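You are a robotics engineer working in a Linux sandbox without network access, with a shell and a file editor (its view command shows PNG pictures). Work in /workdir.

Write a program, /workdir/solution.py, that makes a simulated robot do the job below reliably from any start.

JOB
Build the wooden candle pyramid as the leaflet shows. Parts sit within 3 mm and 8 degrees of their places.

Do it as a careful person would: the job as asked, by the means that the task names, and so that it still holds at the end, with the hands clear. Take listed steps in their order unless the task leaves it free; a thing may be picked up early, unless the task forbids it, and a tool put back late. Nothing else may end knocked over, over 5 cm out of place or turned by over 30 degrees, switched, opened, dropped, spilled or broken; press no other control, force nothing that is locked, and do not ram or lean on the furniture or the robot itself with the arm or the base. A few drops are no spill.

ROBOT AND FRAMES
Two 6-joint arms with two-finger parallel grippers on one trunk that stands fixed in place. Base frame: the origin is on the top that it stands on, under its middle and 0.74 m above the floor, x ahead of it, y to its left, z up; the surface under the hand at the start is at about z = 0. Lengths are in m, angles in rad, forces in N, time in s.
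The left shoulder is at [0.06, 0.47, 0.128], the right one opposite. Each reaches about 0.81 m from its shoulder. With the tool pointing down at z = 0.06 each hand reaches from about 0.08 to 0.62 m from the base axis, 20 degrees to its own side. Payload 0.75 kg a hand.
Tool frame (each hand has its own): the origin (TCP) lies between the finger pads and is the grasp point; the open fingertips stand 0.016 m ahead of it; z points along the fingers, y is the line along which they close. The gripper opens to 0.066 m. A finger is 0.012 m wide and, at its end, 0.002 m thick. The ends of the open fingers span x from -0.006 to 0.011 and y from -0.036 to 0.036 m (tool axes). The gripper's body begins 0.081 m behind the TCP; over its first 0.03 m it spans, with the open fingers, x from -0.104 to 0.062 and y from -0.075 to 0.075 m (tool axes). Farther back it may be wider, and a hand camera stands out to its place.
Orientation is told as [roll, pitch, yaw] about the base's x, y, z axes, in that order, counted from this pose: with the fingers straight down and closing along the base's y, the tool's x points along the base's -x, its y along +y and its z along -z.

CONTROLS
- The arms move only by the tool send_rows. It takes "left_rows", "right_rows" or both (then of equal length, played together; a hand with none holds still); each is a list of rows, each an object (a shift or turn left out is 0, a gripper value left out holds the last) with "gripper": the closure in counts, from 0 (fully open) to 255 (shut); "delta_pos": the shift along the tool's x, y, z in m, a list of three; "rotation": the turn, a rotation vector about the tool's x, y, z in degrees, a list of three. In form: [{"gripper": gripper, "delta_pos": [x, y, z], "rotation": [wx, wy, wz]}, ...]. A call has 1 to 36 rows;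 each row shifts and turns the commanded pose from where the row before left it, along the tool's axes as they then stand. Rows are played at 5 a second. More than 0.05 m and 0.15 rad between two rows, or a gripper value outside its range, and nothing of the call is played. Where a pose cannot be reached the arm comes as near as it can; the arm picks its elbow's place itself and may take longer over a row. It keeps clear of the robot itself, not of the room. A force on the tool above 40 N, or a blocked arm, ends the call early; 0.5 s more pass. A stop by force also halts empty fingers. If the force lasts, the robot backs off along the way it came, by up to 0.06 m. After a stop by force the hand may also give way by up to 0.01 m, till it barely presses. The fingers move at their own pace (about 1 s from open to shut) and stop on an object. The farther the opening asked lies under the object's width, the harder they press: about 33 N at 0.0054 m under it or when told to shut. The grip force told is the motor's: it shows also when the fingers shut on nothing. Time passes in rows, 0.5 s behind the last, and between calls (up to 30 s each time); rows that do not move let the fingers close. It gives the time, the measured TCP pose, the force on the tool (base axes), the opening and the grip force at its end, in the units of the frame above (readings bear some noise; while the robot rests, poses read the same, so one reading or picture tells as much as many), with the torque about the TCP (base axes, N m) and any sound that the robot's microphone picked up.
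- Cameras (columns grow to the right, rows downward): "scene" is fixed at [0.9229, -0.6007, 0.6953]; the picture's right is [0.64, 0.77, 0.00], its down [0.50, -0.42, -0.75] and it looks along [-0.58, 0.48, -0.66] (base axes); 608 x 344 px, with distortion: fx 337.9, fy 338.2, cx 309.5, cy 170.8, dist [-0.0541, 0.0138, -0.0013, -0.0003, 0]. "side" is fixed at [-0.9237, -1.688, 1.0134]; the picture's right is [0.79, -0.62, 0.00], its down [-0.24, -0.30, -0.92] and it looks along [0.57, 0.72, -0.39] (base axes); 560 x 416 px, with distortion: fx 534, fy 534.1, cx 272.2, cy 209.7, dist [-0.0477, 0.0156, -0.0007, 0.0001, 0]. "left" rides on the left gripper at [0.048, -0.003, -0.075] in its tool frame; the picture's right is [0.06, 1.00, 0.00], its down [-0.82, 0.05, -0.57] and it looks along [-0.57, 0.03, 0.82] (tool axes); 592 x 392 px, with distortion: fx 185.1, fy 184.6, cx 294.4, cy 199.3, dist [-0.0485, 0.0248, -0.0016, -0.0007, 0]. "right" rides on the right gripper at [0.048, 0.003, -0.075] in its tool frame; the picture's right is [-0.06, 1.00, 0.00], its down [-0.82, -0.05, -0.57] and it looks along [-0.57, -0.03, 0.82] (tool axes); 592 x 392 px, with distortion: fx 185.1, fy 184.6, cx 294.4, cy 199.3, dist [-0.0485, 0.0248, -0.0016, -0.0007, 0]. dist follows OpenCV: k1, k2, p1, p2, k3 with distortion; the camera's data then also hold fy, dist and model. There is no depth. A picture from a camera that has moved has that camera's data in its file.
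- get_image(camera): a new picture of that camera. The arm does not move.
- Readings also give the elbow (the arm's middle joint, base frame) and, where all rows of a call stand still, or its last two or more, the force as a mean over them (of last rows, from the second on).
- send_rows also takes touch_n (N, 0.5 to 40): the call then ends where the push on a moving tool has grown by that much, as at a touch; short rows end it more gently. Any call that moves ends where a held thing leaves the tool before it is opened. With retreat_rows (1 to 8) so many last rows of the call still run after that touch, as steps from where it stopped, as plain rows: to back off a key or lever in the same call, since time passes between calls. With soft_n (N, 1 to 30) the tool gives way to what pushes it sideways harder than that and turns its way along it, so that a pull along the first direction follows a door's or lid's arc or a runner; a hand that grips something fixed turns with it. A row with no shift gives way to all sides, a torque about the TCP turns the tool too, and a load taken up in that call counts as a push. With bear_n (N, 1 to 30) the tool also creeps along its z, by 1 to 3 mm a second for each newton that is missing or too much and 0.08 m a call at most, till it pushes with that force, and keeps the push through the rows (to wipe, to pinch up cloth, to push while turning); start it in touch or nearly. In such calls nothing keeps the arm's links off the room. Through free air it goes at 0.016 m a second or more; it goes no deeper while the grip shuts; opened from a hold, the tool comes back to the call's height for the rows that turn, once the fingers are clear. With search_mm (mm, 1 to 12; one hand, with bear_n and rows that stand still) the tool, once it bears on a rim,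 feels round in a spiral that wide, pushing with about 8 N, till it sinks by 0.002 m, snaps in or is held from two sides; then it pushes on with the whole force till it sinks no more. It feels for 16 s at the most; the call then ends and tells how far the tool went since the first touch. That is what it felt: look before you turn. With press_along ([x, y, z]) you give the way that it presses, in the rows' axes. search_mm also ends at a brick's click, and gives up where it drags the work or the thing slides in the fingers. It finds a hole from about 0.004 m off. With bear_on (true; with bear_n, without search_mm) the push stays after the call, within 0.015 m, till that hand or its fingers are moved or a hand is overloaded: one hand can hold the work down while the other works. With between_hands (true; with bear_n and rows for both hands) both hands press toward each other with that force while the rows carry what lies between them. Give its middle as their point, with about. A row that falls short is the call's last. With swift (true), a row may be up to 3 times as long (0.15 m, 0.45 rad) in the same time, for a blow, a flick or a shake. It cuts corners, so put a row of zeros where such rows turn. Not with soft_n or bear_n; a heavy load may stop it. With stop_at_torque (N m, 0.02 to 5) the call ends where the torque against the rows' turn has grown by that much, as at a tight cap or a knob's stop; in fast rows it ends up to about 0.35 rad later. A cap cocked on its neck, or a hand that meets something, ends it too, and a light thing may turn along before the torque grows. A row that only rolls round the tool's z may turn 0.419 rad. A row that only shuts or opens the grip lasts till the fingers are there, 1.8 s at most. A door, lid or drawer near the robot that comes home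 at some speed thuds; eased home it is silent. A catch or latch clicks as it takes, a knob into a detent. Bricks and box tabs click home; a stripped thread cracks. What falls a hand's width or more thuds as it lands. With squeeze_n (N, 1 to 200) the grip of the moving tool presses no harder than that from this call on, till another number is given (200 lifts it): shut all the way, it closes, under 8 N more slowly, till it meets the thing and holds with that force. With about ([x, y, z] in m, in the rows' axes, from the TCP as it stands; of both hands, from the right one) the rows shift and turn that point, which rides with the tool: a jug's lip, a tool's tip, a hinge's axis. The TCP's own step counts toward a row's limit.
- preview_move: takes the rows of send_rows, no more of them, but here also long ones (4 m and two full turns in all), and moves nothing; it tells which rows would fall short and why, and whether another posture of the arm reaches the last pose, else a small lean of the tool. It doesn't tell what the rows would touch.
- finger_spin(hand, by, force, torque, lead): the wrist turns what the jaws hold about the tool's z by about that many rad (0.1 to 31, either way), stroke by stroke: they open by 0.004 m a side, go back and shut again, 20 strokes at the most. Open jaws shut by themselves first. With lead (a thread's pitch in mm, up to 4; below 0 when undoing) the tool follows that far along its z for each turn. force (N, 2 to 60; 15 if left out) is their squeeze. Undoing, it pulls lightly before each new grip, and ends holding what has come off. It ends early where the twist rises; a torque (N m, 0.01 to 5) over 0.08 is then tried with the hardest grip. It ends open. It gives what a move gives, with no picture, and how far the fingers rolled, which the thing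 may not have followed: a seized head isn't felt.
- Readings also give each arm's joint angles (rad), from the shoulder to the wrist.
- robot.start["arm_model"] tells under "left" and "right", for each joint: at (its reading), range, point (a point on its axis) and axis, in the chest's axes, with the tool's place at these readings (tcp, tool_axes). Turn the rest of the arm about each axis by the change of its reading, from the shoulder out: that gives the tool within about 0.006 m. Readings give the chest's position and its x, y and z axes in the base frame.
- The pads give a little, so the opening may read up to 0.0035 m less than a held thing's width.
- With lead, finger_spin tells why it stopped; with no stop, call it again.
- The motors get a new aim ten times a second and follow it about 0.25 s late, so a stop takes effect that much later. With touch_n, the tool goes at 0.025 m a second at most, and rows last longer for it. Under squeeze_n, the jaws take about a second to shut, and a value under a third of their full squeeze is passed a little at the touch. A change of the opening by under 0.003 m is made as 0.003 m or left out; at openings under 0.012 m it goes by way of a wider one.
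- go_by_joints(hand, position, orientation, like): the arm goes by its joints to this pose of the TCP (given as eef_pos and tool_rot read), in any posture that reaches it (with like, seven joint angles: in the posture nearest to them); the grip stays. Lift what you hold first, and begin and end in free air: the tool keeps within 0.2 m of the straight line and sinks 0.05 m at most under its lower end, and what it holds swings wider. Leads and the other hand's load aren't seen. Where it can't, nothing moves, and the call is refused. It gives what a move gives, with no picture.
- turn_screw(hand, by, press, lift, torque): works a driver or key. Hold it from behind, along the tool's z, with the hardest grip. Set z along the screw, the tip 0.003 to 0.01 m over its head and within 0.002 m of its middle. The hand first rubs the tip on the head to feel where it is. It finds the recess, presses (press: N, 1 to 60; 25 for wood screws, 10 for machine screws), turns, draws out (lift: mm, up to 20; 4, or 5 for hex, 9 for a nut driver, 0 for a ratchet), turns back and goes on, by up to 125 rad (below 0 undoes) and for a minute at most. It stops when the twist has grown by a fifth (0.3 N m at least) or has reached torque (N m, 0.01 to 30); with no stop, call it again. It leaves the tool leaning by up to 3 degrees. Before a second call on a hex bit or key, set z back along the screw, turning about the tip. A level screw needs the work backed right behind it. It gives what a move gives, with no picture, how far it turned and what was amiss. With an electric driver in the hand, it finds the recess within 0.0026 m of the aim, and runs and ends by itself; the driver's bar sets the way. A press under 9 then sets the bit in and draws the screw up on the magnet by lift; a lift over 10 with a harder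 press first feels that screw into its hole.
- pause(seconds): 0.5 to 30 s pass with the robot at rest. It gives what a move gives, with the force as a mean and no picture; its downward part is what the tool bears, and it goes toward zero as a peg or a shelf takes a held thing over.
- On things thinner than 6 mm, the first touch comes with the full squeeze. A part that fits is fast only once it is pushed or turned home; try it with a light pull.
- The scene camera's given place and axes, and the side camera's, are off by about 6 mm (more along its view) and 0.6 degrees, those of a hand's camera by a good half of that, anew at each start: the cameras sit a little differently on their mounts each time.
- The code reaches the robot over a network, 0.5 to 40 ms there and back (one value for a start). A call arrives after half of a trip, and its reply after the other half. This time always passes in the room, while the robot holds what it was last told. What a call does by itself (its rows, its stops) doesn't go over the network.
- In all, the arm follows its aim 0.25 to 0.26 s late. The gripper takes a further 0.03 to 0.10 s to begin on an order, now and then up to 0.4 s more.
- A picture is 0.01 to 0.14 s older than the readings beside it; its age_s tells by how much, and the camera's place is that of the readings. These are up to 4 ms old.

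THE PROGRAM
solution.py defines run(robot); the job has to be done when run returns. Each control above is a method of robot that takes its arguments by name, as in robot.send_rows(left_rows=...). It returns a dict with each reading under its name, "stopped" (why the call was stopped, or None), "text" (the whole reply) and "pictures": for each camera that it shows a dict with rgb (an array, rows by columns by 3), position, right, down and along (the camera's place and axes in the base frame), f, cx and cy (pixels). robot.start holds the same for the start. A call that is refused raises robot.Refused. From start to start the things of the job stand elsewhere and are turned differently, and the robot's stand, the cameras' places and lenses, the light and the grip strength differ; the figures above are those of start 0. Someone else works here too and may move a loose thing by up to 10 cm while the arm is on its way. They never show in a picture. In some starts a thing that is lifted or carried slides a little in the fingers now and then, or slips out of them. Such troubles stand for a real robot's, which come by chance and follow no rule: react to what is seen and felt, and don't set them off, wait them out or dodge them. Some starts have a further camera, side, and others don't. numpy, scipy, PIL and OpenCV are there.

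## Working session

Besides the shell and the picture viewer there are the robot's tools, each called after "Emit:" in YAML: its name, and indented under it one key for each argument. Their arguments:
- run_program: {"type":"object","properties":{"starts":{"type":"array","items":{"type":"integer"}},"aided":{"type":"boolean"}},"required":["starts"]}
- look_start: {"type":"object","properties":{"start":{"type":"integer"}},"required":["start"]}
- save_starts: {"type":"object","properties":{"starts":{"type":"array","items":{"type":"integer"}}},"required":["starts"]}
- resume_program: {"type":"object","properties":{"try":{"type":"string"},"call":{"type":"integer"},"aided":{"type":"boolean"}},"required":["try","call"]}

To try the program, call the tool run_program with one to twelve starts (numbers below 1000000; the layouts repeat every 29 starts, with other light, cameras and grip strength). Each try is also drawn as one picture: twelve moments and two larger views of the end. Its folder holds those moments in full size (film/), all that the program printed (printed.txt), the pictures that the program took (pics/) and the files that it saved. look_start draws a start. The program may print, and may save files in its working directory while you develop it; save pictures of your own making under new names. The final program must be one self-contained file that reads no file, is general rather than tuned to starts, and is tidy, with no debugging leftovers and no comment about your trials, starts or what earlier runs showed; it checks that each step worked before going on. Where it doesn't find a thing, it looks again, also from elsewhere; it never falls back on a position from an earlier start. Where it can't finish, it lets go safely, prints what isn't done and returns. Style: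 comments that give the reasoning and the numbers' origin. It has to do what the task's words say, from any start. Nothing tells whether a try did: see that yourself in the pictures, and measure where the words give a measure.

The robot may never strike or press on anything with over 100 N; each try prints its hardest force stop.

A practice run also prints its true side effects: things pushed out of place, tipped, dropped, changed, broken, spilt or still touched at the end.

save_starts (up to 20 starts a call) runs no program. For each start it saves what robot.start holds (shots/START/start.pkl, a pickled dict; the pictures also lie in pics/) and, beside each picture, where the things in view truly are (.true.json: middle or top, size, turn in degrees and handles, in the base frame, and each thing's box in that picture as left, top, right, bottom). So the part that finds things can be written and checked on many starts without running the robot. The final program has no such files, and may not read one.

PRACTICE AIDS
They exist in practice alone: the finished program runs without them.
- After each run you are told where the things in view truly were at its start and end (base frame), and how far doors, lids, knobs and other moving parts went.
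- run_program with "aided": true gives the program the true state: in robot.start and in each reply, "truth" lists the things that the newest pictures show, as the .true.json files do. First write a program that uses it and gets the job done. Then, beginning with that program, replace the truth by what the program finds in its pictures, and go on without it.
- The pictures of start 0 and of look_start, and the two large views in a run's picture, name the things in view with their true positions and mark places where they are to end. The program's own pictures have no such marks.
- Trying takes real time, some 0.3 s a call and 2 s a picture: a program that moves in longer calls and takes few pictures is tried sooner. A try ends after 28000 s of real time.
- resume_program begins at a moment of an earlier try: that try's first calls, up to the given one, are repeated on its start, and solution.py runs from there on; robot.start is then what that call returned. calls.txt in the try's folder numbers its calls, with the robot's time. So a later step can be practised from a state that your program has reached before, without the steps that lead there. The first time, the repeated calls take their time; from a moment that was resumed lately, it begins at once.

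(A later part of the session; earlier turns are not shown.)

```bash
cd /workdir && ./rep 034 200 | head -80
```

```text
start118 S83 turL snoL [158 turntable LOST] <found turntable 0 [0.343 0.093 0.025]>v turL snoL(139) ..11.. vanR @731:TURN-90l @750:TURN-13.7l vanR(79) ..3.. vanR> vanR>v vanL [1042 vane LOST] @1056:TURN30l van
start119 S82 turL [84 turntable LOST] <found turntable 0 [0.269 0.197 0.000]> ..7.. pilL canLv canLv canR(82) ..8.. vanR> vanLv @895:TURN-60l vanR>(97) vanRv @993:TURN-90l vanL>(100) staL BUILT
start120 S82 ..12.. hubR [531 hub LOST] <found hub 0 [0.457 -0.525 0.002]> ..8.. staL BUILT
start121 S82 ..17.. vanR> @842:TURN-60r vanR>(77) staL BUILT
start122 S83 ..19.. staL BUILT
start123  @90:CLOSER vane @141:CLOSER vaneS180 ..17.. vanR> vanR>(72) staL BUILT
start124 S82 ..7.. pilL canLv ..9.. vanR> @865:TURN-60l vanR>(79) vanRv vanR>(85) staL BUILT
start125 S82 ..17.. vanR> vanR>(71) staL BUILT
start126  @91:CLOSER bellS91 ..11.. yokR [501 yoke LOST] <found yoke 0 [0.273 -0.376 0.001]> ..7.. vanR> vanRv vanR>(83) staL BUILT
start127  @91:CLOSER rail @99:CLOSER vane @107:CLOSER vane @158:CLOSER vane @205:CLOSER vane @256:CLOSER vane [299 Trouble('not all parts are to be found')] [363 Trouble("left camera can't make out base")] @45
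```

```bash
cd /workdir && ls runs/034_start127 runs/034_start127/pics | head -60; cat runs/034_start127/printed.txt | head -30; cat runs/034_start127/notes.txt | cut -c1-250 | head -90
```

```text
runs/034_start127:
calls.txt
film
film.png
log.pkl
notes.txt
pics
printed.txt
solution.py

runs/034_start127/pics:
000_left.json
000_left.png
000_right.json
000_right.png
000_scene.json
000_scene.png
000_side.json
000_side.png
005_left.json
005_left.png
007_right.json
007_right.png
010_left.json
010_left.png
012_left.json
012_left.png
015_left.json
015_left.png
017_left.json
017_left.png
020_left.json
020_left.png
022_left.json
022_left.png
025_left.json
025_left.png
027_left.json
027_left.png
030_left.json
030_left.png
032_left.json
032_left.png
036_right.json
036_right.png
039_right.json
039_right.png
041_right.json
041_right.png
044_right.json
044_right.png
046_right.json
046_right.png
049_right.json
049_right.png
051_right.json
051_right.png
054_right.json
054_right.png
056_right.json
Looking round again: not all parts are to be found.
Looking round again: the left camera can't make out the base.
e found")
<run_path>.Trouble: not all parts are to be found

real 1607 pics 198 moves 675 cpu 449 calls 680 MB 414
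 82   13 find leaflet 1.5 [0.516 -0.011 0.001]
 82   14 find rack 1.31 [0.382 0.233 -0.000]
 82   14 find rack 0.693 [0.373 0.173 0.000]
 82   14 find rack 0.516 [0.391 0.292 0.000]
 82   15 find rack 0.385 [0.437 0.185 -0.000]
 82   15 find rack 0.28 [0.445 0.248 0.000]
 82   15 find rack 0.164 [0.169 0.140 -0.000]
 82   16 find rack 0.401 [0.408 -0.398 -0.000]
 82   16 find rack 0.654 [0.345 0.204 0.000]
 82   16 find rack 0.328 [0.365 -0.339 -0.000]
 82   17 find rack 0.359 [0.356 0.269 -0.000]
 82   17 rows 37.7 0
 82   20 find rail 0.564 [0.741 0.531 0.001]
 82   20 find rail 0.708 [0.740 0.449 0.000]
 82   20 find rail 0.646 [0.740 0.360 -0.000]
 82   21 find rail 0.266 [0.314 -0.396 0.000]
 82   21 find rail 0.717 [0.351 -0.346 0.000]
 82   21 find rail 0.299 [0.340 -0.254 -0.000]
 82   22 find rail 0.243 [0.255 0.109 -0.000]
 82   22 find rail 0.281 [0.238 -0.352 0.001]
 82   22 find rail 0.21 [0.111 0.527 0.001]
 82   23 find rail 0.262 [0.417 -0.433 0.000]
 91   23 closer rail [0.362 -0.346 0.013] 4
 91   24 find rail 0.229 [0.277 -0.359 0.000]
 91   24 find rail 0.216 [0.330 -0.410 -0.000]
 91   24 find rail 0.178 [0.323 -0.254 -0.000]
 91   25 find rail 1.18 [0.401 -0.345 0.001]
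 91   25 find rail 0.238 [0.247 -0.435 -0.000]
 91   25 find rail 0.283 [0.154 -0.494 -0.000]
 91   25 find rail 0.284 [0.187 -0.561 -0.000]
 91   25 find rail 0.114 [0.223 -0.240 0.000]
 91   25 find rail 0.251 [0.196 -0.354 -0.000]
 91   26 find rail 0.134 [0.332 -0.521 -0.000]
 91   26 find holder 1.47 [0.377 0.093 0.000]
 91   29 confirm star 0.483 80.3
 91   31 find turntable 1.45 [0.177 0.153 0.001]
 91   32 find yoke 1.34 [0.279 -0.276 0.000]
 91   32 find yoke 0.264 [0.254 -0.222 -0.000]
 91   33 find yoke 0.264 [0.253 -0.330 0.000]
 91   33 find yoke 0.35 [0.340 -0.269 0.000]
 91   34 find hub 1.13 [0.246 -0.456 -0.000]
 91   34 find hub 1.14 [0.246 -0.456 0.000]
 91   34 find hub 1.08 [0.245 -0.456 0.000]
 91   35 find tree 1.55 [0.320 0.365 0.000]
 91   35 find bell 1.34 [0.472 -0.088 -0.001]
 91   35 find bell 0 [0.343 -0.686 -0.000]
 91   44 find vane 1.36 [0.177 -0.108 0.007]
 91   45 find vane 1.36 [0.101 -0.311 0.007]
 91   47 find vane 1.24 [0.343 -0.446 0.005]
 91   49 find vane 1.28 [0.361 -0.591 0.010]
 91   51 find vane 0.607 [0.037 -0.029 0.017]
 91   53 find vane 0 [0.040 0.028 0.023]
 91   55 find vane 0.707 [0.385 -0.393 0.022]
 91   57 find vane 1.09 [0.365 -0.568 0.011]
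 91   59 find vane 0 [0.035 0.025 0.028]
 91   61 find vane 0 [0.030 -0.040 0.035]
 91   63 find vane 0.723 [0.446 -0.292 0.008]
 91   65 find vane 0.492 [0.439 -0.476 0.015]
 91   67 find vane 0 [0.746 0.461 0.011]
 91   68 find vane 0 [0.747 0.436 0.009]
 91   70 find vane 0 [0.712 0.162 0.020]
 91   71 find vane 0 [0.739 0.298 0.014]
 91   72 find vane 0 [0.325 -0.449 0.002]
 91   74 find vane 0 [0.092 -0.297 0.006]
 91   76 find vane 0 [0.744 0.309 0.013]
 91   78 find vane 0 [0.175 -0.081 0.004]
 99   78 closer vane [0.383 -0.603 0.017] 4
 99   80 find vane 0.764 [0.393 -0.404 0.039]
 99   81 find vane 0 [0.392 -0.452 0.019]
 99   81 find vane 0.433 [0.392 -0.383 0.033]
 99   82 find vane 0.697 [0.402 -0.344 0.047]
 99   83 find vane 0.594 [0.364 -0.485 0.017]
 99   84 find vane 0.635 [0.476 -0.475 0.020]
 99   85 find vane 0 [0.441 -0.402 0.016]
 99   86 find vane 0.568 [0.408 -0.452 0.040]
 99   87 find vane 0.281 [0.501 -0.471 0.012]
 99   87 find vane 0.276 [0.489 -0.446 0.007]
107   88 closer vane [0.484 -0.282 0.014] 4
107   90 find vane 1.23 [0.585 -0.370 0.008]
107   92 find vane 0.89 [0.446 -0.292 0.009]
107   93 find vane 0 [0.722 -0.295 0.016]
107   94 find vane 0 [0.399 -0.207 0.023]
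107   95 find vane 0 [0.721 -0.180 0.012]
107   95 find vane 0 [0.712 -0.144 0.022]
107   97 find vane 0 [0.350 -0.210 0.031]
107   98 find vane 0 [0.424 -0.482 0.003]
107   99 find vane 0 [0.607 -0.385 0.004]
107  100 find vane 0 [0.392 -0.408 0.016]
107  100 find snowman 1.36 [0.131 0.286 0.000]
150  110 find vane 0.698 [0.039 0.022 0.035]
```

```bash
cd /workdir && cat src/46_find.py src/48_survey.py
```

```text
# ---------------------------------------------------------------------------- finding things

class Map:
    """Pictures laid over one another as seen from above, on a grid over a region (x0, x1, y0, y1)."""

    CELL = 2.5 * MM

    def __init__(self, views, region):
        self.views, self.corner = views, np.array(region[::2])
        self.x, self.y = np.meshgrid(np.arange(*region[:2], self.CELL), np.arange(*region[2:], self.CELL), indexing="ij")
        self.sights = {}

    def cells(self, P):
        return tuple(np.clip(np.round((P[..., i] - self.corner[i]) / self.CELL), 0, self.x.shape[i] - 1).astype(int) for i in (0, 1))

    def lay(self, images, masks, z):
        """The mean of the images at height z, near and steep sights counting most."""
        if z not in self.sights:
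            self.sights[z] = []
            for view in self.views:
                P = apply(inv(view.C), np.c_[self.x.ravel(), self.y.ravel(), np.full(self.x.size, z)])
                far = np.linalg.norm(P, axis=1)
                cells = np.flatnonzero((far < 0.55) & (P[:, 2] > 0.55 * far))
                uv = view.project(P[cells])
                good = view.covers(P[cells], uv)
                u, v = np.round(uv[good]).astype(np.int32).T
                self.sights[z].append((cells[good].astype(np.int32), v * int(view.size[0]) + u,
                                       (abs(view.C[2, 3] - z) ** 3 / far[cells[good]] ** 6).astype(np.float16)))
        total, weights = np.zeros(self.x.size, np.float32), np.full(self.x.size, 1.0, np.float32)
        for (cells, pixels, weight), image, mask in zip(self.sights[z], images, masks):
            weight = weight.astype(np.float32) * mask.ravel()[pixels]
            total[cells] += weight * image.ravel()[pixels]
            weights[cells] += weight
        return (total / weights).reshape(self.x.shape)


TABLE = (-0.14, 0.74, -0.74, 0.68)  # holds the green top
PERIOD = dict(base=120, turntable=120, yoke=120, hub=60, rack=180, star=180, rail=360, vane=360, leaflet=360)  # symmetries, degrees


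def resting(kind, up, raised=0.0):
    """The pose in which a part lies on the table with this direction of its own pointing up."""
    R = Rotation.align_vectors([UP], [unit(np.array(up, float))])[0].as_matrix()
    middle = R @ SHAPES[kind].middle * (kind == "vane" or up[2] < 1)
    return pose((-middle[0], -middle[1], raised - (SHAPES[kind].surface @ R[2]).min()), R)


def rests(kind, fallen=False):
    """How a part may be found. Vanes lie on either side, stand in or across the rail, or lean on it."""
    if kind == "vane":
        usual = [resting(kind, up) for up in ((0.16, -0.98, 0.09), (0.18, 0.98, 0), (0.35, 0, 0.94), (-0.2, 0, 0.98))]
        usual.append(resting(kind, UP, 8 * MM))
    else:
        usual = [np.eye(4)]
    return usual + [resting(kind, up) for up in FALLEN.get(kind, ()) if fallen]


def stencil(points):
    """Per layer of 10 mm, the weights that compare a footprint with the 5 mm around it."""
    points = points[points[:, 2] < 55 * MM]
    half = int(np.abs(points[:, :2]).max() / Map.CELL) + 5
    layer = np.zeros((2 * half + 1, 2 * half + 1), np.uint8)
    i, j = np.round(points[:, :2] / Map.CELL).astype(int).T + half
    np.maximum.at(layer, (i, j), 1 + np.clip(points[:, 2] / (10 * MM), 0, 4).astype(np.uint8))
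    layer = cv2.morphologyEx(layer, cv2.MORPH_CLOSE, np.ones((3, 3)))
    near, wide = (cv2.dilate(layer, cv2.getStructuringElement(cv2.MORPH_ELLIPSE, (k, k))) for k in (3, 7))
    ring = wide * (near == 0)
    return {(10 * k - 5) * MM: ((layer == k) / np.count_nonzero(layer) - 0.8 * (ring == k) / np.count_nonzero(ring)).astype(np.float32)
            for k in np.unique(layer[layer > 0]).tolist()}


class Finder:
    """Finds things in a set of views: by colour and footprint in the map, then by their edges in the best views."""

    # Search score plus share of edges found: 1 to 2 on the right thing, about 0.5 on others, at worst 1.2.
    SURE, LIKELY, UNLIKELY = 1.35, 1.12, 0.7

    def __init__(self, views, region, known, beds=("rail",)):
        self.views, self.map, self.known, self.beds = views, Map(views, region), [], beds
        self.masks = [view.open_to([]) for view in views]
        green = self.map.lay((view.likeness("table") for view in views), self.masks, 0.0) > 0.6
        cells = np.argwhere(cv2.morphologyEx(green.astype(np.uint8), cv2.MORPH_OPEN, np.ones((9, 9))))
        top = np.zeros(green.shape, np.uint8)
        if len(cells):
            cv2.fillConvexPoly(top, np.round(cv2.boxPoints(cv2.minAreaRect(cells[:, ::-1].astype(np.float32)))).astype(np.int32), 1)
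        self.on_table = cv2.erode(top, np.ones((15, 15))) > 0
        self.relief = np.zeros(green.shape)  # how high the low things reach that a part may lie on
        for body in known:
            self.accept(body)

    def accept(self, body):
        """Count a body as explained. Beds stay in the pictures, since what is sought may lie on them."""
        self.known.append(body)
        P = apply(body.place, body.shape.surface)
        P = P[P[:, 2] < 40 * MM]
        np.maximum.at(self.relief, self.map.cells(P), P[:, 2])
        self.relief = cv2.morphologyEx(self.relief, cv2.MORPH_CLOSE, np.ones((5, 5)))
        if body.kind not in self.beds:
            self.masks = [mask * view.open_to([body], hands=False) for mask, view in zip(self.masks, self.views)]

    def peaks(self, kind, rests, count):
        """The poses at which the part's footprint suits the map best."""
        layers, shape = {}, SHAPES[kind]
        images = [view.likeness(COLOURS[kind]).astype(np.float16) for view in self.views]
        step = min(15, np.degrees(8 * MM / shape.radius))
        poses = [turn(2, a * DEG) @ rest for rest in rests
                 for a in ((-4, 0, 4) if kind == "leaflet" else np.arange(0, 360 if lean(rest) > 0.05 else PERIOD.get(kind, 1), step))]
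        best, which = np.full(self.map.x.shape, -1.0, np.float32), np.zeros(self.map.x.shape, int)
        for k, T in enumerate(poses):
            score = 0
            for z, weights in stencil(apply(T, shape.surface)).items():
                if z not in layers:
                    layers[z] = self.map.lay(images, self.masks, z)
                score = score + cv2.filter2D(layers[z], -1, weights, borderType=cv2.BORDER_CONSTANT)
            which[score > best], best = k, np.maximum(best, score)
        best[~self.on_table] = -1
        while count and best.max() > 0.1:
            at, count = np.unravel_index(best.argmax(), best.shape), count - 1
            yield shift(self.map.x[at], self.map.y[at]) @ poses[which[at]]
            best[np.hypot(self.map.x - self.map.x[at], self.map.y - self.map.y[at]) < max(0.02, 0.6 * shape.radius)] = -1

    def colour_at(self, colour, points):
        """How well the pictures suit a colour at these points, summed over all that show them."""
        total = 0.0
        for view in self.views:
            P = apply(inv(view.C), points)
            uv = view.project(P)
            total += (view.covers(P, uv) * likeness(colour, view.sample(view.image, uv[None]))).sum()
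        return total

    def plausible(self, body):
        """Whether a body rests on the table or on something known, and is inside of neither. A part also has to be
        within an arm's reach and off the table's rim, which looks much like a thing that lies."""
        skin = apply(body.own, body.shape.skin)
        far = np.linalg.norm(np.abs(skin[:, :2].mean(0)) - SHOULDER[:2])
        if body.kind in FALLEN and (far > 0.67 or self.on_table[self.map.cells(skin)].mean() < 0.8):
            return False
        touching = np.max([(b.shape.distance(apply(inv(b.place), skin)) < 1.5 * MM).mean() for b in self.known] + [0])
        return touching < 0.3 and -4 * MM < skin[:, 2].min() < (np.inf if touching else 5 * MM)

    def best_views(self, body, count=5):
        """The views that show most of the body, nearest first."""
        worth = []
        for view, mask in zip(self.views, self.masks):
            P = apply(view.seen(body), body.shape.skin[::1 + len(body.shape.skin) // 40])
            uv = view.project(P)
            worth.append((view.covers(P, uv) * view.sample(mask, uv[None])[0]).mean() ** 2 / np.linalg.norm(P.mean(0)))
        return [self.views[k] for k in np.argsort(worth)[::-1][:count] if worth[k] > 0.3]

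    def verify(self, kind, seeds):
        """Fit a part from the best of these poses. Returns how well it suits the pictures, and the body."""
        body = Body(kind, seeds[0])
        views = self.best_views(body)
        if not views:
            return 0.0, body
        for view in views:
            view.bodies, view.C = self.known, view.expected
        search(views, body, looseness(body, 5, 8), seeds, 300)
        score = search(views, body, looseness(body, 2, 4), count=300)[0][0]
        share, count = fit(views, {body: looseness(body, 3, 5)})[body]
        shown = min(count / 45, 1)  # a few edges of a body that is all but hidden will suit anything
        return (score + share) * shown * self.plausible(body), body

    def seeds(self, kind, T):
        """T and the poses that have much the same footprint."""
        middle = pose(SHAPES[kind].middle)
        if kind == "vane":
            centre = T @ middle
            level = pose(centre[:3, 3] * [1, 1, 0]) @ turn(2, heading(T))
            return [T] + [level @ turn(2, way - heading(rest)) @ rest for rest in rests(kind) for way in (0, np.pi)]
        if lean(T) > 1:
            return [T, T @ middle @ turn(0, np.pi) @ inv(middle)]
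        steps = {"rail": 180, "rack": 180, "base": 15, "turntable": 15, "hub": 15, "star": 30}.get(kind)
        return [T @ middle @ turn(2, a * DEG) @ inv(middle) for a in range(0, PERIOD[kind], steps)] if steps else [T]

    def tumbled(self, kind, T, count=30):
        """Poses about T in which a part lies on whatever is under it: rolled at random about its long axis, then
        tipped until its middle is lowest."""
        shape = SHAPES[kind]
        skin, centre = SLIM[shape] - shape.middle, apply(T, shape.middle) * [1, 1, 0] + RANDOM.normal(size=(count, 1, 3)) * [5 * MM, 5 * MM, 0]
        poses = turn(2, np.pi * np.arange(count)) @ pose(R=T[:3, :3]) @ turn(0 if kind == "vane" else 2, RANDOM.uniform(-np.pi, np.pi, count))
        for step in (0.25, 0.2, 0.15, 0.1, 0.05):
            tips = RANDOM.normal(size=(12 * count, 6)) * [0, 0, 0, step, step, 0]
            tries = pose(centre) @ motion(tips).reshape(count, 12, 4, 4) @ pose(R=poses[:, None, :3, :3])
            P = apply(tries, skin)
            tries[..., 2, 3] = (self.relief[self.map.cells(P)] - P[..., 2]).max(2)
            poses = tries[np.arange(count), tries[..., 2, 3].argmin(1)]
        return list(poses @ pose(-shape.middle))

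    def candidates(self, kind, count, last):
        """Fits of a part with their scores. One that was lost at the pose `last` may have come straight down, or lie anyhow."""
        fallen = last is not None
        if fallen and last[2, 3] > 10 * MM:
            yield self.verify(kind, list(shift(z=-np.arange(0, last[2, 3], 8 * MM)) @ last))
        floor = cv2.morphologyEx(self.relief, cv2.MORPH_OPEN, np.ones((13, 13))) * fallen  # the beds without their sockets
        for T in self.peaks(kind, rests(kind, fallen), 2 * count + 8):
            T = shift(z=floor[self.map.cells(apply(T, SHAPES[kind].middle))]) @ T
            best = self.verify(kind, self.seeds(kind, T))
            if (fallen or kind == "vane") and best[0] < self.SURE:
                best = max(best, self.verify(kind, self.tumbled(kind, T)), key=lambda found: found[0])
            yield best

    def find(self, kind, count=1, last=None):
        """Up to `count` parts of a kind that are not known yet, and the places of doubtful ones, likeliest first."""
        found, others = [], []
        for score, body in self.candidates(kind, count, last) if count else ():
            note('find', kind, score, body.place[:3, 3])
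            if score < self.SURE:
                others.append((score, body))
                continue
            self.accept(body)
            found.append(body)
            if len(found) == count:
                return found, []
        doubts = []
        for score, body in sorted(others, key=lambda other: -other[0]):
            if score > self.LIKELY and len(found) < count and self.plausible(body):
                self.accept(body)
                found.append(body)
            elif score > self.UNLIKELY:
                doubts.append(apply(body.place, body.shape.middle))
        return found, doubts


def stands(body):
    """Whether a loose body is upright on the bare table, where it can only slide and turn."""
    return body.kind != "vane" and lean(body.own) < 0.1 and body.own[2, 3] < 6 * MM


def looseness(body, mm, degrees):
    """The spread with which a loose body is sought."""
    if not stands(body):
        return upright_spread(body.own, mm, degrees, body.shape.middle)
    degrees = min(degrees, np.degrees(2 * mm * MM / body.shape.radius))
    return upright_spread(body.own, (mm, mm, 0.5), (0.3, 0.3, degrees if body.kind in PERIOD else 0.01))


SEEN = 0.25  # share of its edges found: 0.35 to 0.75 on a thing that is there, about 0.1 on one that isn't


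def play(body, scale=1.0):
    """How far a body may be from where it is thought to be: in the fingers, in its seat, or on the table."""
    if body.holder:
        return spread(inv(body.own) @ PAD, (1.2, 0.25, 1.2), (0.7, 2, 0.7)) * scale
    yaw = min(4, np.degrees(3 * MM / body.shape.radius)) if body.kind in PERIOD else 0.01
    if body.parent:
        tilt = dict(turntable=0.4, yoke=0.4, vane=2).get(body.kind, 1)
        return spread(np.eye(4), 0.4, (tilt, tilt, 1.3 if body.kind == "vane" else yaw)) * scale
    if not stands(body):
        return upright_spread(body.own, 2, 2, body.shape.middle) * scale
    return upright_spread(body.own, (2, 2, 1.5), (0.5, 0.5, yaw)) * scale


class Memory:
    """Keeps the poses of some bodies and cameras, to go back to them."""

    def __init__(self, bodies, views):
        self.bodies, self.views = {body: body.own for body in bodies}, {view: view.C for view in views}

    def restore(self):
        for body, own in self.bodies.items():
            body.own = own
        for view, C in self.views.items():
            view.C = C


def overall(found, bodies):
    """The share of these bodies' edges that a fit found, and their number."""
    shares, numbers = np.array([found[body] for body in bodies]).T
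    return shares @ numbers / max(numbers.sum(), 1), numbers.sum()


def refit(views, free, body, afresh=True):
    """Like fit, but one body, which may have slid, is also sought more widely if asked or if it shows badly."""
    start, found = body.own, fit(views, free)
    if afresh or found[body][0] < SEEN + 0.1:
        near, body.own = Memory(free, views), start
        search(views, body, play(body, 3.5))
        again = fit(views, free)
        if again[body][0] > found[body][0] + 0.05:
            return again
        near.restore()
    return found


def fit_turned(views, free, wheel, span):
    """Like fit, but from all turns of a wheel within `span` degrees either way; the one that shows most edges stays."""
    start, results = Memory(free, views), []
    for degrees in range(-span, span + 1, 6):
        start.restore()
        wheel.own = wheel.own @ turn(2, degrees * DEG)
        found = fit(views, free)
        results.append((overall(found, free)[0] - 1e-4 * abs(degrees), found, Memory(free, views)))
    _, found, best = max(results, key=lambda result: result[0])
    best.restore()
    return found


# ---------------------------------------------------------------------------- the first look round

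# Until the table has been seen, the hands stay above a slab that holds the tallest part (the spindle, 150 mm)
# and clear of a wedge that holds the leaflet on its stand.
UNSEEN = Shape(hulls=[prism(rectangle(-200, 800, -800, 800), 0, 160),
                      [(x, y, z) for y in (-420, 420) for x, z in ((410, 0), (800, 0), (555, 270), (800, 270))]])
PARTS = dict(turntable=1, yoke=1, hub=1, tree=1, bell=1, vane=6, snowman=1)  # those that lie loose, easiest first


def overhead(arm, degrees, out, tilt, z=0.23):
    """Joints for a hand above the table: its bearing and distance from the shoulder and its outward tilt."""
    return arm.joints(pose(arm.shoulder * [1, 1, 0]) @ turn(2, arm.sign * degrees * DEG) @ shift(out, 0, z)
                      @ turn(1, -tilt * DEG) @ FINGERS_DOWN)


def aimed(centre, distance, elevation, count):
    """Random camera poses that show a point in the part of the picture that the fingers leave free."""
    return (pose(centre) @ turn(2, RANDOM.uniform(-np.pi, np.pi, count)) @ turn(1, (90 + RANDOM.uniform(*elevation, count)) * DEG)
            @ turn(2, RANDOM.normal(np.pi / 2, 0.5, count)) @ shift(z=-RANDOM.uniform(*distance, count))
            @ turn(0, -RANDOM.uniform(0.0, 0.45, count)))


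def surroundings(point):
    """The region that holds a large part if that has been moved by 0.1 m from this point."""
    return point[[0, 0, 1, 1]] + [-0.24, 0.24, -0.24, 0.24]


def drum(centre, radius, top):
    """A solid that stands for a part of the table not known at present (radius in mm)."""
    return Shape([solid((radius, 0), (radius, top / MM))]), pose(centre * [1, 1, 0])


class Survey(Space):
    """Gets to know the arms and the table."""

    base = None

    def rest(self, arm):
        """Fold the arm away, above its own side, with the base in sight if that can be."""
        stops = [overhead(arm, degrees, 0.24, 0, 0.26) for degrees in (-20, 15, -55)]
        if self.base:
            eye = np.array([0.22, 0.42 * arm.sign, 0.37])
            x, y, z = self.base.place[:3, 3] - eye
            camera = pose(eye) @ turn(2, np.arctan2(y, x)) @ turn(1, np.arctan2(np.hypot(x, y), z) - 0.35) @ turn(2, np.pi / 2)
            stops.insert(0, arm.joints(camera @ inv(arm.eye)))
        for q in filter(lambda q: np.isfinite(q).all(), stops):
            if np.abs(q - arm.q).max() < 0.05 or self.clearance(arm, q[None])[0] > 10 * MM and self.travel(arm, q):
                arm.local = np.eye(4)
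                if not arm.held and arm.gap < 0.05:
                    arm.grip(WIDEST)  # out of the camera's way
                return
        raise Trouble(f"the {arm.side} arm finds no way back")

    def tour(self, arm, stops):
        """Pictures from those of the stops that can be reached, nearest next."""
        stops = [q for q in stops if np.isfinite(q).all() and self.clearance(arm, q[None])[0] > 10 * MM]
        views = []
        while stops:
            if self.travel(arm, stops.pop(int(np.argmin([np.abs(q - arm.q).max() for q in stops])))):
                views.append(self.look(arm))
        return views

    def sweeps(self, offset=0):
        """Each arm looks down on its side of the table, in two arcs round its foot."""
        views = []
        for arm in self.arms:
            if not arm.held:
                self.rest(arm.other)
                views += self.tour(arm, [overhead(arm, degrees + offset, 0.24, -10) for degrees in (-108, -72, -36, 0, 36)]
                                   + [overhead(arm, degrees + offset, 0.41, 18) for degrees in (-82, -58, -34, -10, 14)])
                self.rest(arm)
        return views

    def around(self, arm, centre, count, distance=(0.22, 0.34), elevation=(35, 88)):
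        """Pictures of a place from postures that differ as much as they can."""
        Q = arm.joints(aimed(centre, distance, elevation, 3000) @ inv(arm.eye))
        Q = Q[(Q[:, 4] > 0.4) & (np.abs(Q[:, 5]) < 2.2) & (np.abs(Q[:, 3]) < 1.6)][:400]
        Q = Q[self.clearance(arm, Q) > 12 * MM]
        stops = list(Q[:1])
        while 0 < len(stops) < count:
            stops.append(Q[np.min([np.linalg.norm((Q - q) * [2, 2, 2, 1, 1, 0.7], axis=1) for q in stops], 0).argmax()])
        return self.tour(arm, stops)

    def survey(self):
        for _ in range(2):
            try:
                return self.look_round()
            except SETBACKS as setback:
                note("TROUBLE", repr(setback))
                print(f"Looking round again: {setback}.")
        self.look_round()

    def look_round(self):
        self.base, self.bodies[:], self.unseen = None, [], [(UNSEEN, np.eye(4))]
        first = [View(arm, arm.q, [], self.robot.start["pictures"][arm.side]) for arm in self.arms]
        for arm in self.arms:
            arm.sync()
        for arm, view in zip(self.arms, first):
            self.rest(arm)
            find_fingers([view, self.look(arm)])
        views = self.sweeps()
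        place = next(Finder(views, TABLE, []).peaks("base", rests("base"), 1), None)
        if place is None:
            raise Trouble("the base is not to be seen")
        self.base = Body("base", place)
        self.bodies.append(self.base)
        calibration = Calibration(self.arms, self.base)
        for arm in self.arms:
            close = self.around(arm, self.base.place[:3, 3], 8)
            if sum(calibration.add(view) for view in close) < 4:
                raise Trouble(f"the {arm.side} camera can't make out the base")
            views += close
            self.rest(arm)
        for view in views:
            view.C = view.expected = view.arm.camera(view.q)
        # What is missed may have been moved between the pictures, so each new round uses its own alone.
        for offset in (12, -12, 6, -6):
            if self.take_stock(views):
                self.unseen = []
                return
            views = self.sweeps(offset)
        raise Trouble("not all parts are to be found")

    def all(self, kind):
        return [body for body in self.bodies if body.kind == kind]

    def take_stock(self, views):
        """Find what is not known yet. True if nothing is missing then."""
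        finder, complete = Finder(views, TABLE, self.bodies), True
        for kind, count in dict(leaflet=1, rack=1, rail=1, holder=1, **PARTS).items():
            for body in self.find(finder, kind, count - len(self.all(kind))):
                self.bodies += [body] + self.contents(finder, body)
            complete &= len(self.all(kind)) == count
        return complete

    def free_arms(self, point):
        """The arms that hold nothing, the nearer one first."""
        return sorted((arm for arm in self.arms if not arm.held), key=lambda arm: np.linalg.norm(arm.shoulder - point))

    def find(self, finder, kind, count=1, last=None):
        """Up to `count` parts of a kind. If too few show clearly, the likeliest places get a closer look."""
        found, doubts = finder.find(kind, count, last)
        for spot in doubts[:count - len(found)]:
            arm = self.free_arms(spot)[0]
            self.rest(arm.other)
            views = self.around(arm, spot, 4, (0.18, 0.3))
            note("closer", kind, spot, len(views))
            for body in Finder(views, surroundings(spot), finder.known, finder.beds).find(kind, 1, last)[0]:
                finder.accept(body)
                found.append(body)
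        return found

    def contents(self, finder, stand):
        """The parts that stand in the rack (pillars in one row, candles in the other) or in the star's holder."""
        found = []
        if stand.kind == "rack":
            rows = [[shift(x * MM, y * MM, 8 * MM) for y in (-60, 0, 60)] for x in (30, -30)]
            red = [finder.colour_at("red", (stand.place @ row @ shift(z=35 * MM))[:, :3, 3]) for row in rows]
            note("rows", *red)
            found = [Body(kind, T, stand) for kind, row in zip(("pillar", "candle"), rows[::1 if red[1] > red[0] else -1]) for T in row]
        elif stand.kind == "holder":
            found = [Body("star", shift(z=4.3 * MM), stand)]
            self.confirm(finder.best_views(found[0]), found[0])
        for body in found:
            finder.accept(body)
        return found

    def riders(self, body):
        """The parts on a wheel, which show its turn better than it does itself."""
        return [b for b in self.bodies if b.parent is body and body.spins]

    def audit(self, views, reach, bodies=None):
        """See that the things within reach of these views are still where they were."""
        near = [b for b in bodies or self.bodies if not (b.holder or b.excused or b.kind == "leaflet")
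                and min(np.linalg.norm(apply(view.seen(b), b.shape.middle)) for view in views) < reach] if views else []
        if near:
            memory = Memory(near, views)
            found = fit(views, {body: play(body) for body in near})
            note("audit", " ".join("%s %.2f/%d" % (b.kind[:3], s, n) for b, (s, n) in found.items() if n > 10))
            memory.restore()
            for body, (share, count) in found.items():
                # At a glance, a wheel that has turned by a spoke looks much the same, so only small turns are allowed.
                if share < SEEN - 0.05 and count > 25 and not self.confirm(views, body, 24):
                    if not (body.parent in near and self.confirm(views, body.parent, 24) and self.confirm(views, body, 24)):
                        raise Lost(body)

    def confirm(self, views, body, span=180):
        """Whether a body is close to where it is thought to be. A wheel may have turned there by `span` degrees."""
        riders = self.riders(body)
        free = {link: play(link, 1 if link in riders else 2) for link in body.chain + riders}
        start = Memory(free, views)
        if body.spins:
            found = fit_turned(views, free, body, min(span, 90) if body.kind == "star" else span)
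        else:
            found = fit(views, free, WIDE_FIT)
        own, (share, count) = body.own, overall(found, [body] + riders)
        note("confirm", body, share, count)
        start.restore()
        if share > SEEN + 0.08 and count > 20:
            body.own = own
        return body.own is own
```

View /workdir/runs/034_start127/pics/000_scene.png

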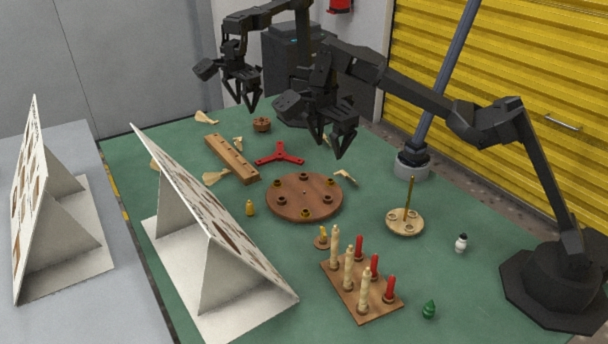

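```bash
cd /workdir && grep -v " find " runs/034_start127/notes.txt | cut -c1-200 | head -70; grep " find vane" runs/034_start127/notes.txt | awk '$5>0.8' | head -60
```

```text
 82   17 rows 37.7 0
 91   23 closer rail [0.362 -0.346 0.013] 4
 91   29 confirm star 0.483 80.3
 99   78 closer vane [0.383 -0.603 0.017] 4
107   88 closer vane [0.484 -0.282 0.014] 4
158  124 closer vane [0.483 -0.282 0.014] 4
205  160 closer vane [0.484 -0.283 0.013] 4
256  202 closer vane [0.484 -0.283 0.013] 4
299  217 TROUBLE Trouble('not all parts are to be found')
363  224 TROUBLE Trouble("the left camera can't make out the base")
446  239 rows 34 0
446  246 confirm star 0.494 130
454  297 closer vane [0.372 -0.614 0.016] 4
462  307 closer vane [0.484 -0.283 0.014] 4
513  325 closer hub [0.245 -0.457 0.025] 4
521  351 closer vane [0.483 -0.282 0.014] 4
569  366 closer hub [0.245 -0.457 0.024] 4
577  392 closer vane [0.484 -0.283 0.013] 4
629  406 closer hub [0.246 -0.456 0.025] 4
638  430 closer vane [-0.008 0.027 0.020] 4
680  449 CRASH Traceback (most recent call last):
  File "solution.py", line 2525, in run
    robot, S, cfg = begin(robot)
                    ~~~~~^^^^^^^
  File "solution.py", line 2516, in begin
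    robot = Rec(robot); S = Job(robot); S.survey(); checkpoint(S, 0)
                                        ~~~~~~~~^^
  File "solution.py", line 1485, in survey
    self.look_round()
    ~~~~~~~~~~~~~~~^^
  File "solution.py", line 1516, in look_round
    raise Trouble("not all parts are to be found")
<run_path>.Trouble: not all parts are to be found

 91   44 find vane 1.36 [0.177 -0.108 0.007]
 91   45 find vane 1.36 [0.101 -0.311 0.007]
 91   47 find vane 1.24 [0.343 -0.446 0.005]
 91   49 find vane 1.28 [0.361 -0.591 0.010]
 91   57 find vane 1.09 [0.365 -0.568 0.011]
107   90 find vane 1.23 [0.585 -0.370 0.008]
107   92 find vane 0.89 [0.446 -0.292 0.009]
150  113 find vane 1.1 [0.445 -0.291 0.008]
197  153 find vane 1.07 [0.446 -0.292 0.006]
197  160 find vane 0.873 [0.715 0.427 0.020]
248  193 find vane 1.04 [0.446 -0.292 0.008]
248  201 find vane 0.943 [0.744 0.496 0.011]
256  207 find vane 0.848 [0.712 -0.374 0.018]
446  262 find vane 1.5 [0.177 -0.108 0.005]
446  264 find vane 1.34 [0.101 -0.311 0.005]
446  266 find vane 1.32 [0.361 -0.590 0.011]
446  268 find vane 1.25 [0.341 -0.445 0.005]
446  272 find vane 1.05 [0.355 -0.578 0.010]
446  275 find vane 0.832 [0.445 -0.291 0.008]
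454  302 find vane 0.825 [0.389 -0.410 0.031]
462  310 find vane 1.17 [0.585 -0.370 0.010]
462  312 find vane 0.949 [0.447 -0.292 0.006]
513  335 find vane 1.04 [0.445 -0.291 0.007]
513  345 find vane 0.999 [0.718 0.423 0.016]
513  350 find vane 0.951 [0.742 0.525 0.014]
521  354 find vane 0.929 [0.446 -0.292 0.005]
569  380 find vane 0.84 [0.720 0.373 0.015]
569  386 find vane 1.09 [0.446 -0.293 0.006]
569  387 find vane 0.872 [0.713 0.418 0.022]
577  394 find vane 0.815 [0.719 -0.441 0.013]
577  396 find vane 0.948 [0.446 -0.291 0.007]
577  398 find vane 0.869 [0.719 -0.404 0.018]
629  415 find vane 0.995 [0.027 0.009 0.012]
629  428 find vane 0.823 [0.389 -0.331 0.040]
638  434 find vane 1 [0.009 -0.045 0.017]
```

```bash
cd /workdir && cat dev/logs.py; cat /tmp/cal.py; cat pic; ls runs/034_start127/pics | sed -n 60,130p | tr '\n' ' '
```

```text
exec(open('/workdir/dev/load.py').read())
sys.path.insert(0,'/workdir')
def Zp(x,y,z,deg): return shift(x,y,z)@turn(2,deg*DEG)
def truth_bodies(T):
    B=[]; pil=[t for t in T if 'pillar' in t['name']]; can=[t for t in T if 'candle' in t['name']]
    for t in T:
        n=t['name'].split()[-1]; x,y,z=t['centre']; a=t['yaw']
        if n=='base': B.append(Body(n,Zp(x,y,0,a+90)))
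        elif n=='turntable': B.append(Body(n,Zp(x,y,0,a-90)))
        elif n=='yoke': B.append(Body(n,Zp(x,y,0,a+90)@shift(-0.0157)))
        elif n=='hub': B.append(Body(n,Zp(x,y,0,a)))
        elif n in('pillar','candle'): B.append(Body(n,Zp(x,y,0.008,0)))
        elif n!='vane': B.append(Body(n,Zp(x,y,0,0)))
    if len(pil+can)==6:
        c=np.mean([t['centre'] for t in pil+can],0); B.append(Body('rack',Zp(c[0],c[1],0,pil[0]['yaw']+90)))
    return B
def load_run(run):
    L=pickle.load(open(f'/workdir/runs/{run}/log.pkl','rb')); S=Space(Fake(L['start'])); V=[]
    for arm in S.arms: find_fingers([View(arm,arm.q,[],L['start']['pictures'][arm.side])])
    files=iter(sorted((f for f in glob.glob(f'/workdir/runs/{run}/pics/*.png') if '/000_' not in f),key=lambda f:int(f.split('/')[-1].split('_')[0])))
    for e in L['log']:
        if e['name']=='get_image':
            (c,p),=e['rep']['pictures'].items(); p=dict(p,rgb=cv2.imread(next(files))[:,:,::-1])
            arm=S.arms[c=='right']; v=View(arm,arm.q,S.bodies,p); v.tag=L.get('tags',{}).get(e['n']); v.n=e['n']; V.append(v)
        else:
            for arm in S.arms: arm.read(e['rep'])
    return S,V,L
def get_truth(s):
    import lay,os; d=os.getcwd(); os.chdir('/workdir'); T=lay.truth(s); os.chdir(d); return T
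def calibrated(s,run='011'):
    S,V,L=load_run(f'{run}_start{s}'); err,eyes,Tb,T0=pickle.load(open(f'/workdir/dev/cal{s}.pkl','rb'))
    for a,e,y in zip(S.arms,err,eyes): a.eye=y; a.calibrate(e)
    B=truth_bodies(get_truth(s)); D=Tb@inv(T0)
    for b in B: b.own=D@b.own
    for v in V: v.C=v.expected=v.arm.camera(v.q)
    return S,V,B,D
def states(run,kind='state'): return {int(f.split('_')[-1][:-4]):f for f in sorted(glob.glob(f'/workdir/runs/{run}/{kind}_*.pkl'),key=lambda f:int(f.split('_')[-1][:-4]))}
def replay(run,lo,hi,state=None):
    """Job at a saved state, and the views taken in calls lo..hi (cameras from the calibrated arms)."""
    L=pickle.load(open(f'/workdir/runs/{run}/log.pkl','rb')); all_={**states(run),**states(run,'trouble')}
    st=pickle.load(open(all_[state if state else min(states(run))],'rb')); S=Job(Fake(st['start'])); set_state(S,st); V=[]
    keep=[(a.q,a.gap,a.local) for a in S.arms]
    for a in S.arms: a.local=np.eye(4)
    files=iter(sorted((f for f in glob.glob(f'/workdir/runs/{run}/pics/*.png') if '/000_' not in f),key=lambda f:int(f.split('/')[-1].split('_')[0])))
    for e in L['log']:
        if e['name']=='get_image':
            f=next(files)
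            if lo<=e['n']<=hi:
                (c,p),=e['rep']['pictures'].items(); arm=S.arms[c=='right']; v=View(arm,arm.q,S.bodies,dict(p,rgb=cv2.imread(f)[:,:,::-1])); v.n=e['n']; V.append(v)
        else:
            for arm in S.arms: arm.read(e['rep'])
    for a,k in zip(S.arms,keep): a.q,a.gap,a.local=k
    return S,V
exec(open('/workdir/dev/logs.py').read())
def offline(run,hi=83):
    L=pickle.load(open(f'/workdir/runs/{run}/log.pkl','rb')); S=Job(Fake(L['start'])); V=[]
    for arm in S.arms: find_fingers([View(arm,arm.q,[],L['start']['pictures'][arm.side])])
    files=iter(sorted((f for f in glob.glob(f'/workdir/runs/{run}/pics/*.png') if '/000_' not in f),key=lambda f:int(f.split('/')[-1].split('_')[0])))
    for e in L['log']:
        if e['n']>hi: break
        if e['name']=='get_image':
            (c,p),=e['rep']['pictures'].items(); p=dict(p,rgb=cv2.imread(next(files))[:,:,::-1])
            arm=S.arms[c=='right']; v=View(arm,arm.q,S.bodies,p); v.n=e['n']; V.append(v)
        else:
            for arm in S.arms: arm.read(e['rep'])
    return S,V
def calib(S,V):
    sides=[v.arm.side for v in V]; cuts=[i for i in range(1,len(V)) if sides[i]!=sides[i-1]]
    sweep=V[:cuts[1]]; close=V[cuts[1]:cuts[3] if len(cuts)>3 else None]
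    S.base=Body('base',next(Finder(sweep,TABLE,[]).peaks('base',rests('base'),1))); S.bodies.append(S.base)
    C=Calibration(S.arms,S.base); ok=[C.add(v) for v in close]
    for v in V: v.C=v.expected=v.arm.camera(v.q)
    return C,sweep,close,ok
#!/usr/bin/env python3
# pic scale run:call[:k] ...   -> the k-th fit picture of that call
import sys,glob,cv2,numpy as np
sc=float(sys.argv[1]); ims=[]
for a in sys.argv[2:]:
    run,call,*k=a.split(':'); d=glob.glob(f'/workdir/runs/{run.replace("_","_start")}')[0]
    fs=sorted(glob.glob(f'{d}/fits/{int(call):03d}_*.jpg'),key=lambda f:int(f.split('_')[-1][:-4])); im=cv2.imread(fs[int(k[0]) if k else -1])
    ims+=[cv2.resize(im[:,j:j+440],None,fx=sc,fy=sc,interpolation=cv2.INTER_AREA) for j in range(0,im.shape[1],440)]
nc=min(len(ims),int(3.6/sc))
while len(ims)%nc: ims.append(ims[0]*0)
cv2.imwrite('/workdir/v/a.png',np.vstack([np.hstack(ims[i:i+nc]) for i in range(0,len(ims),nc)]))
070_left.png 073_left.json 073_left.png 075_left.json 075_left.png 078_left.json 078_left.png 080_left.json 080_left.png 084_right.json 084_right.png 087_right.json 087_right.png 089_right.json 089_right.png 092_right.json 092_right.png 094_right.json 094_right.png 097_right.json 097_right.png 099_right.json 099_right.png 102_right.json 102_right.png 106_right.json 106_right.png 108_right.json 108_right.png 110_right.json 110_right.png 114_right.json 114_right.png 117_right.json 117_right.png 119_right.json 119_right.png 121_right.json 121_right.png 124_right.json 124_right.png 127_right.json 127_right.png 129_right.json 129_right.png 131_right.json 131_right.png 134_right.json 134_right.png 138_left.json 138_left.png 140_left.json 140_left.png 142_left.json 142_left.png 144_left.json 144_left.png 147_left.json 147_left.png 149_left.json 149_left.png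 151_left.json 151_left.png 153_left.json 153_left.png 155_left.json 155_left.png 157_left.json 157_left.png 161_right.json 161_right.png 
```

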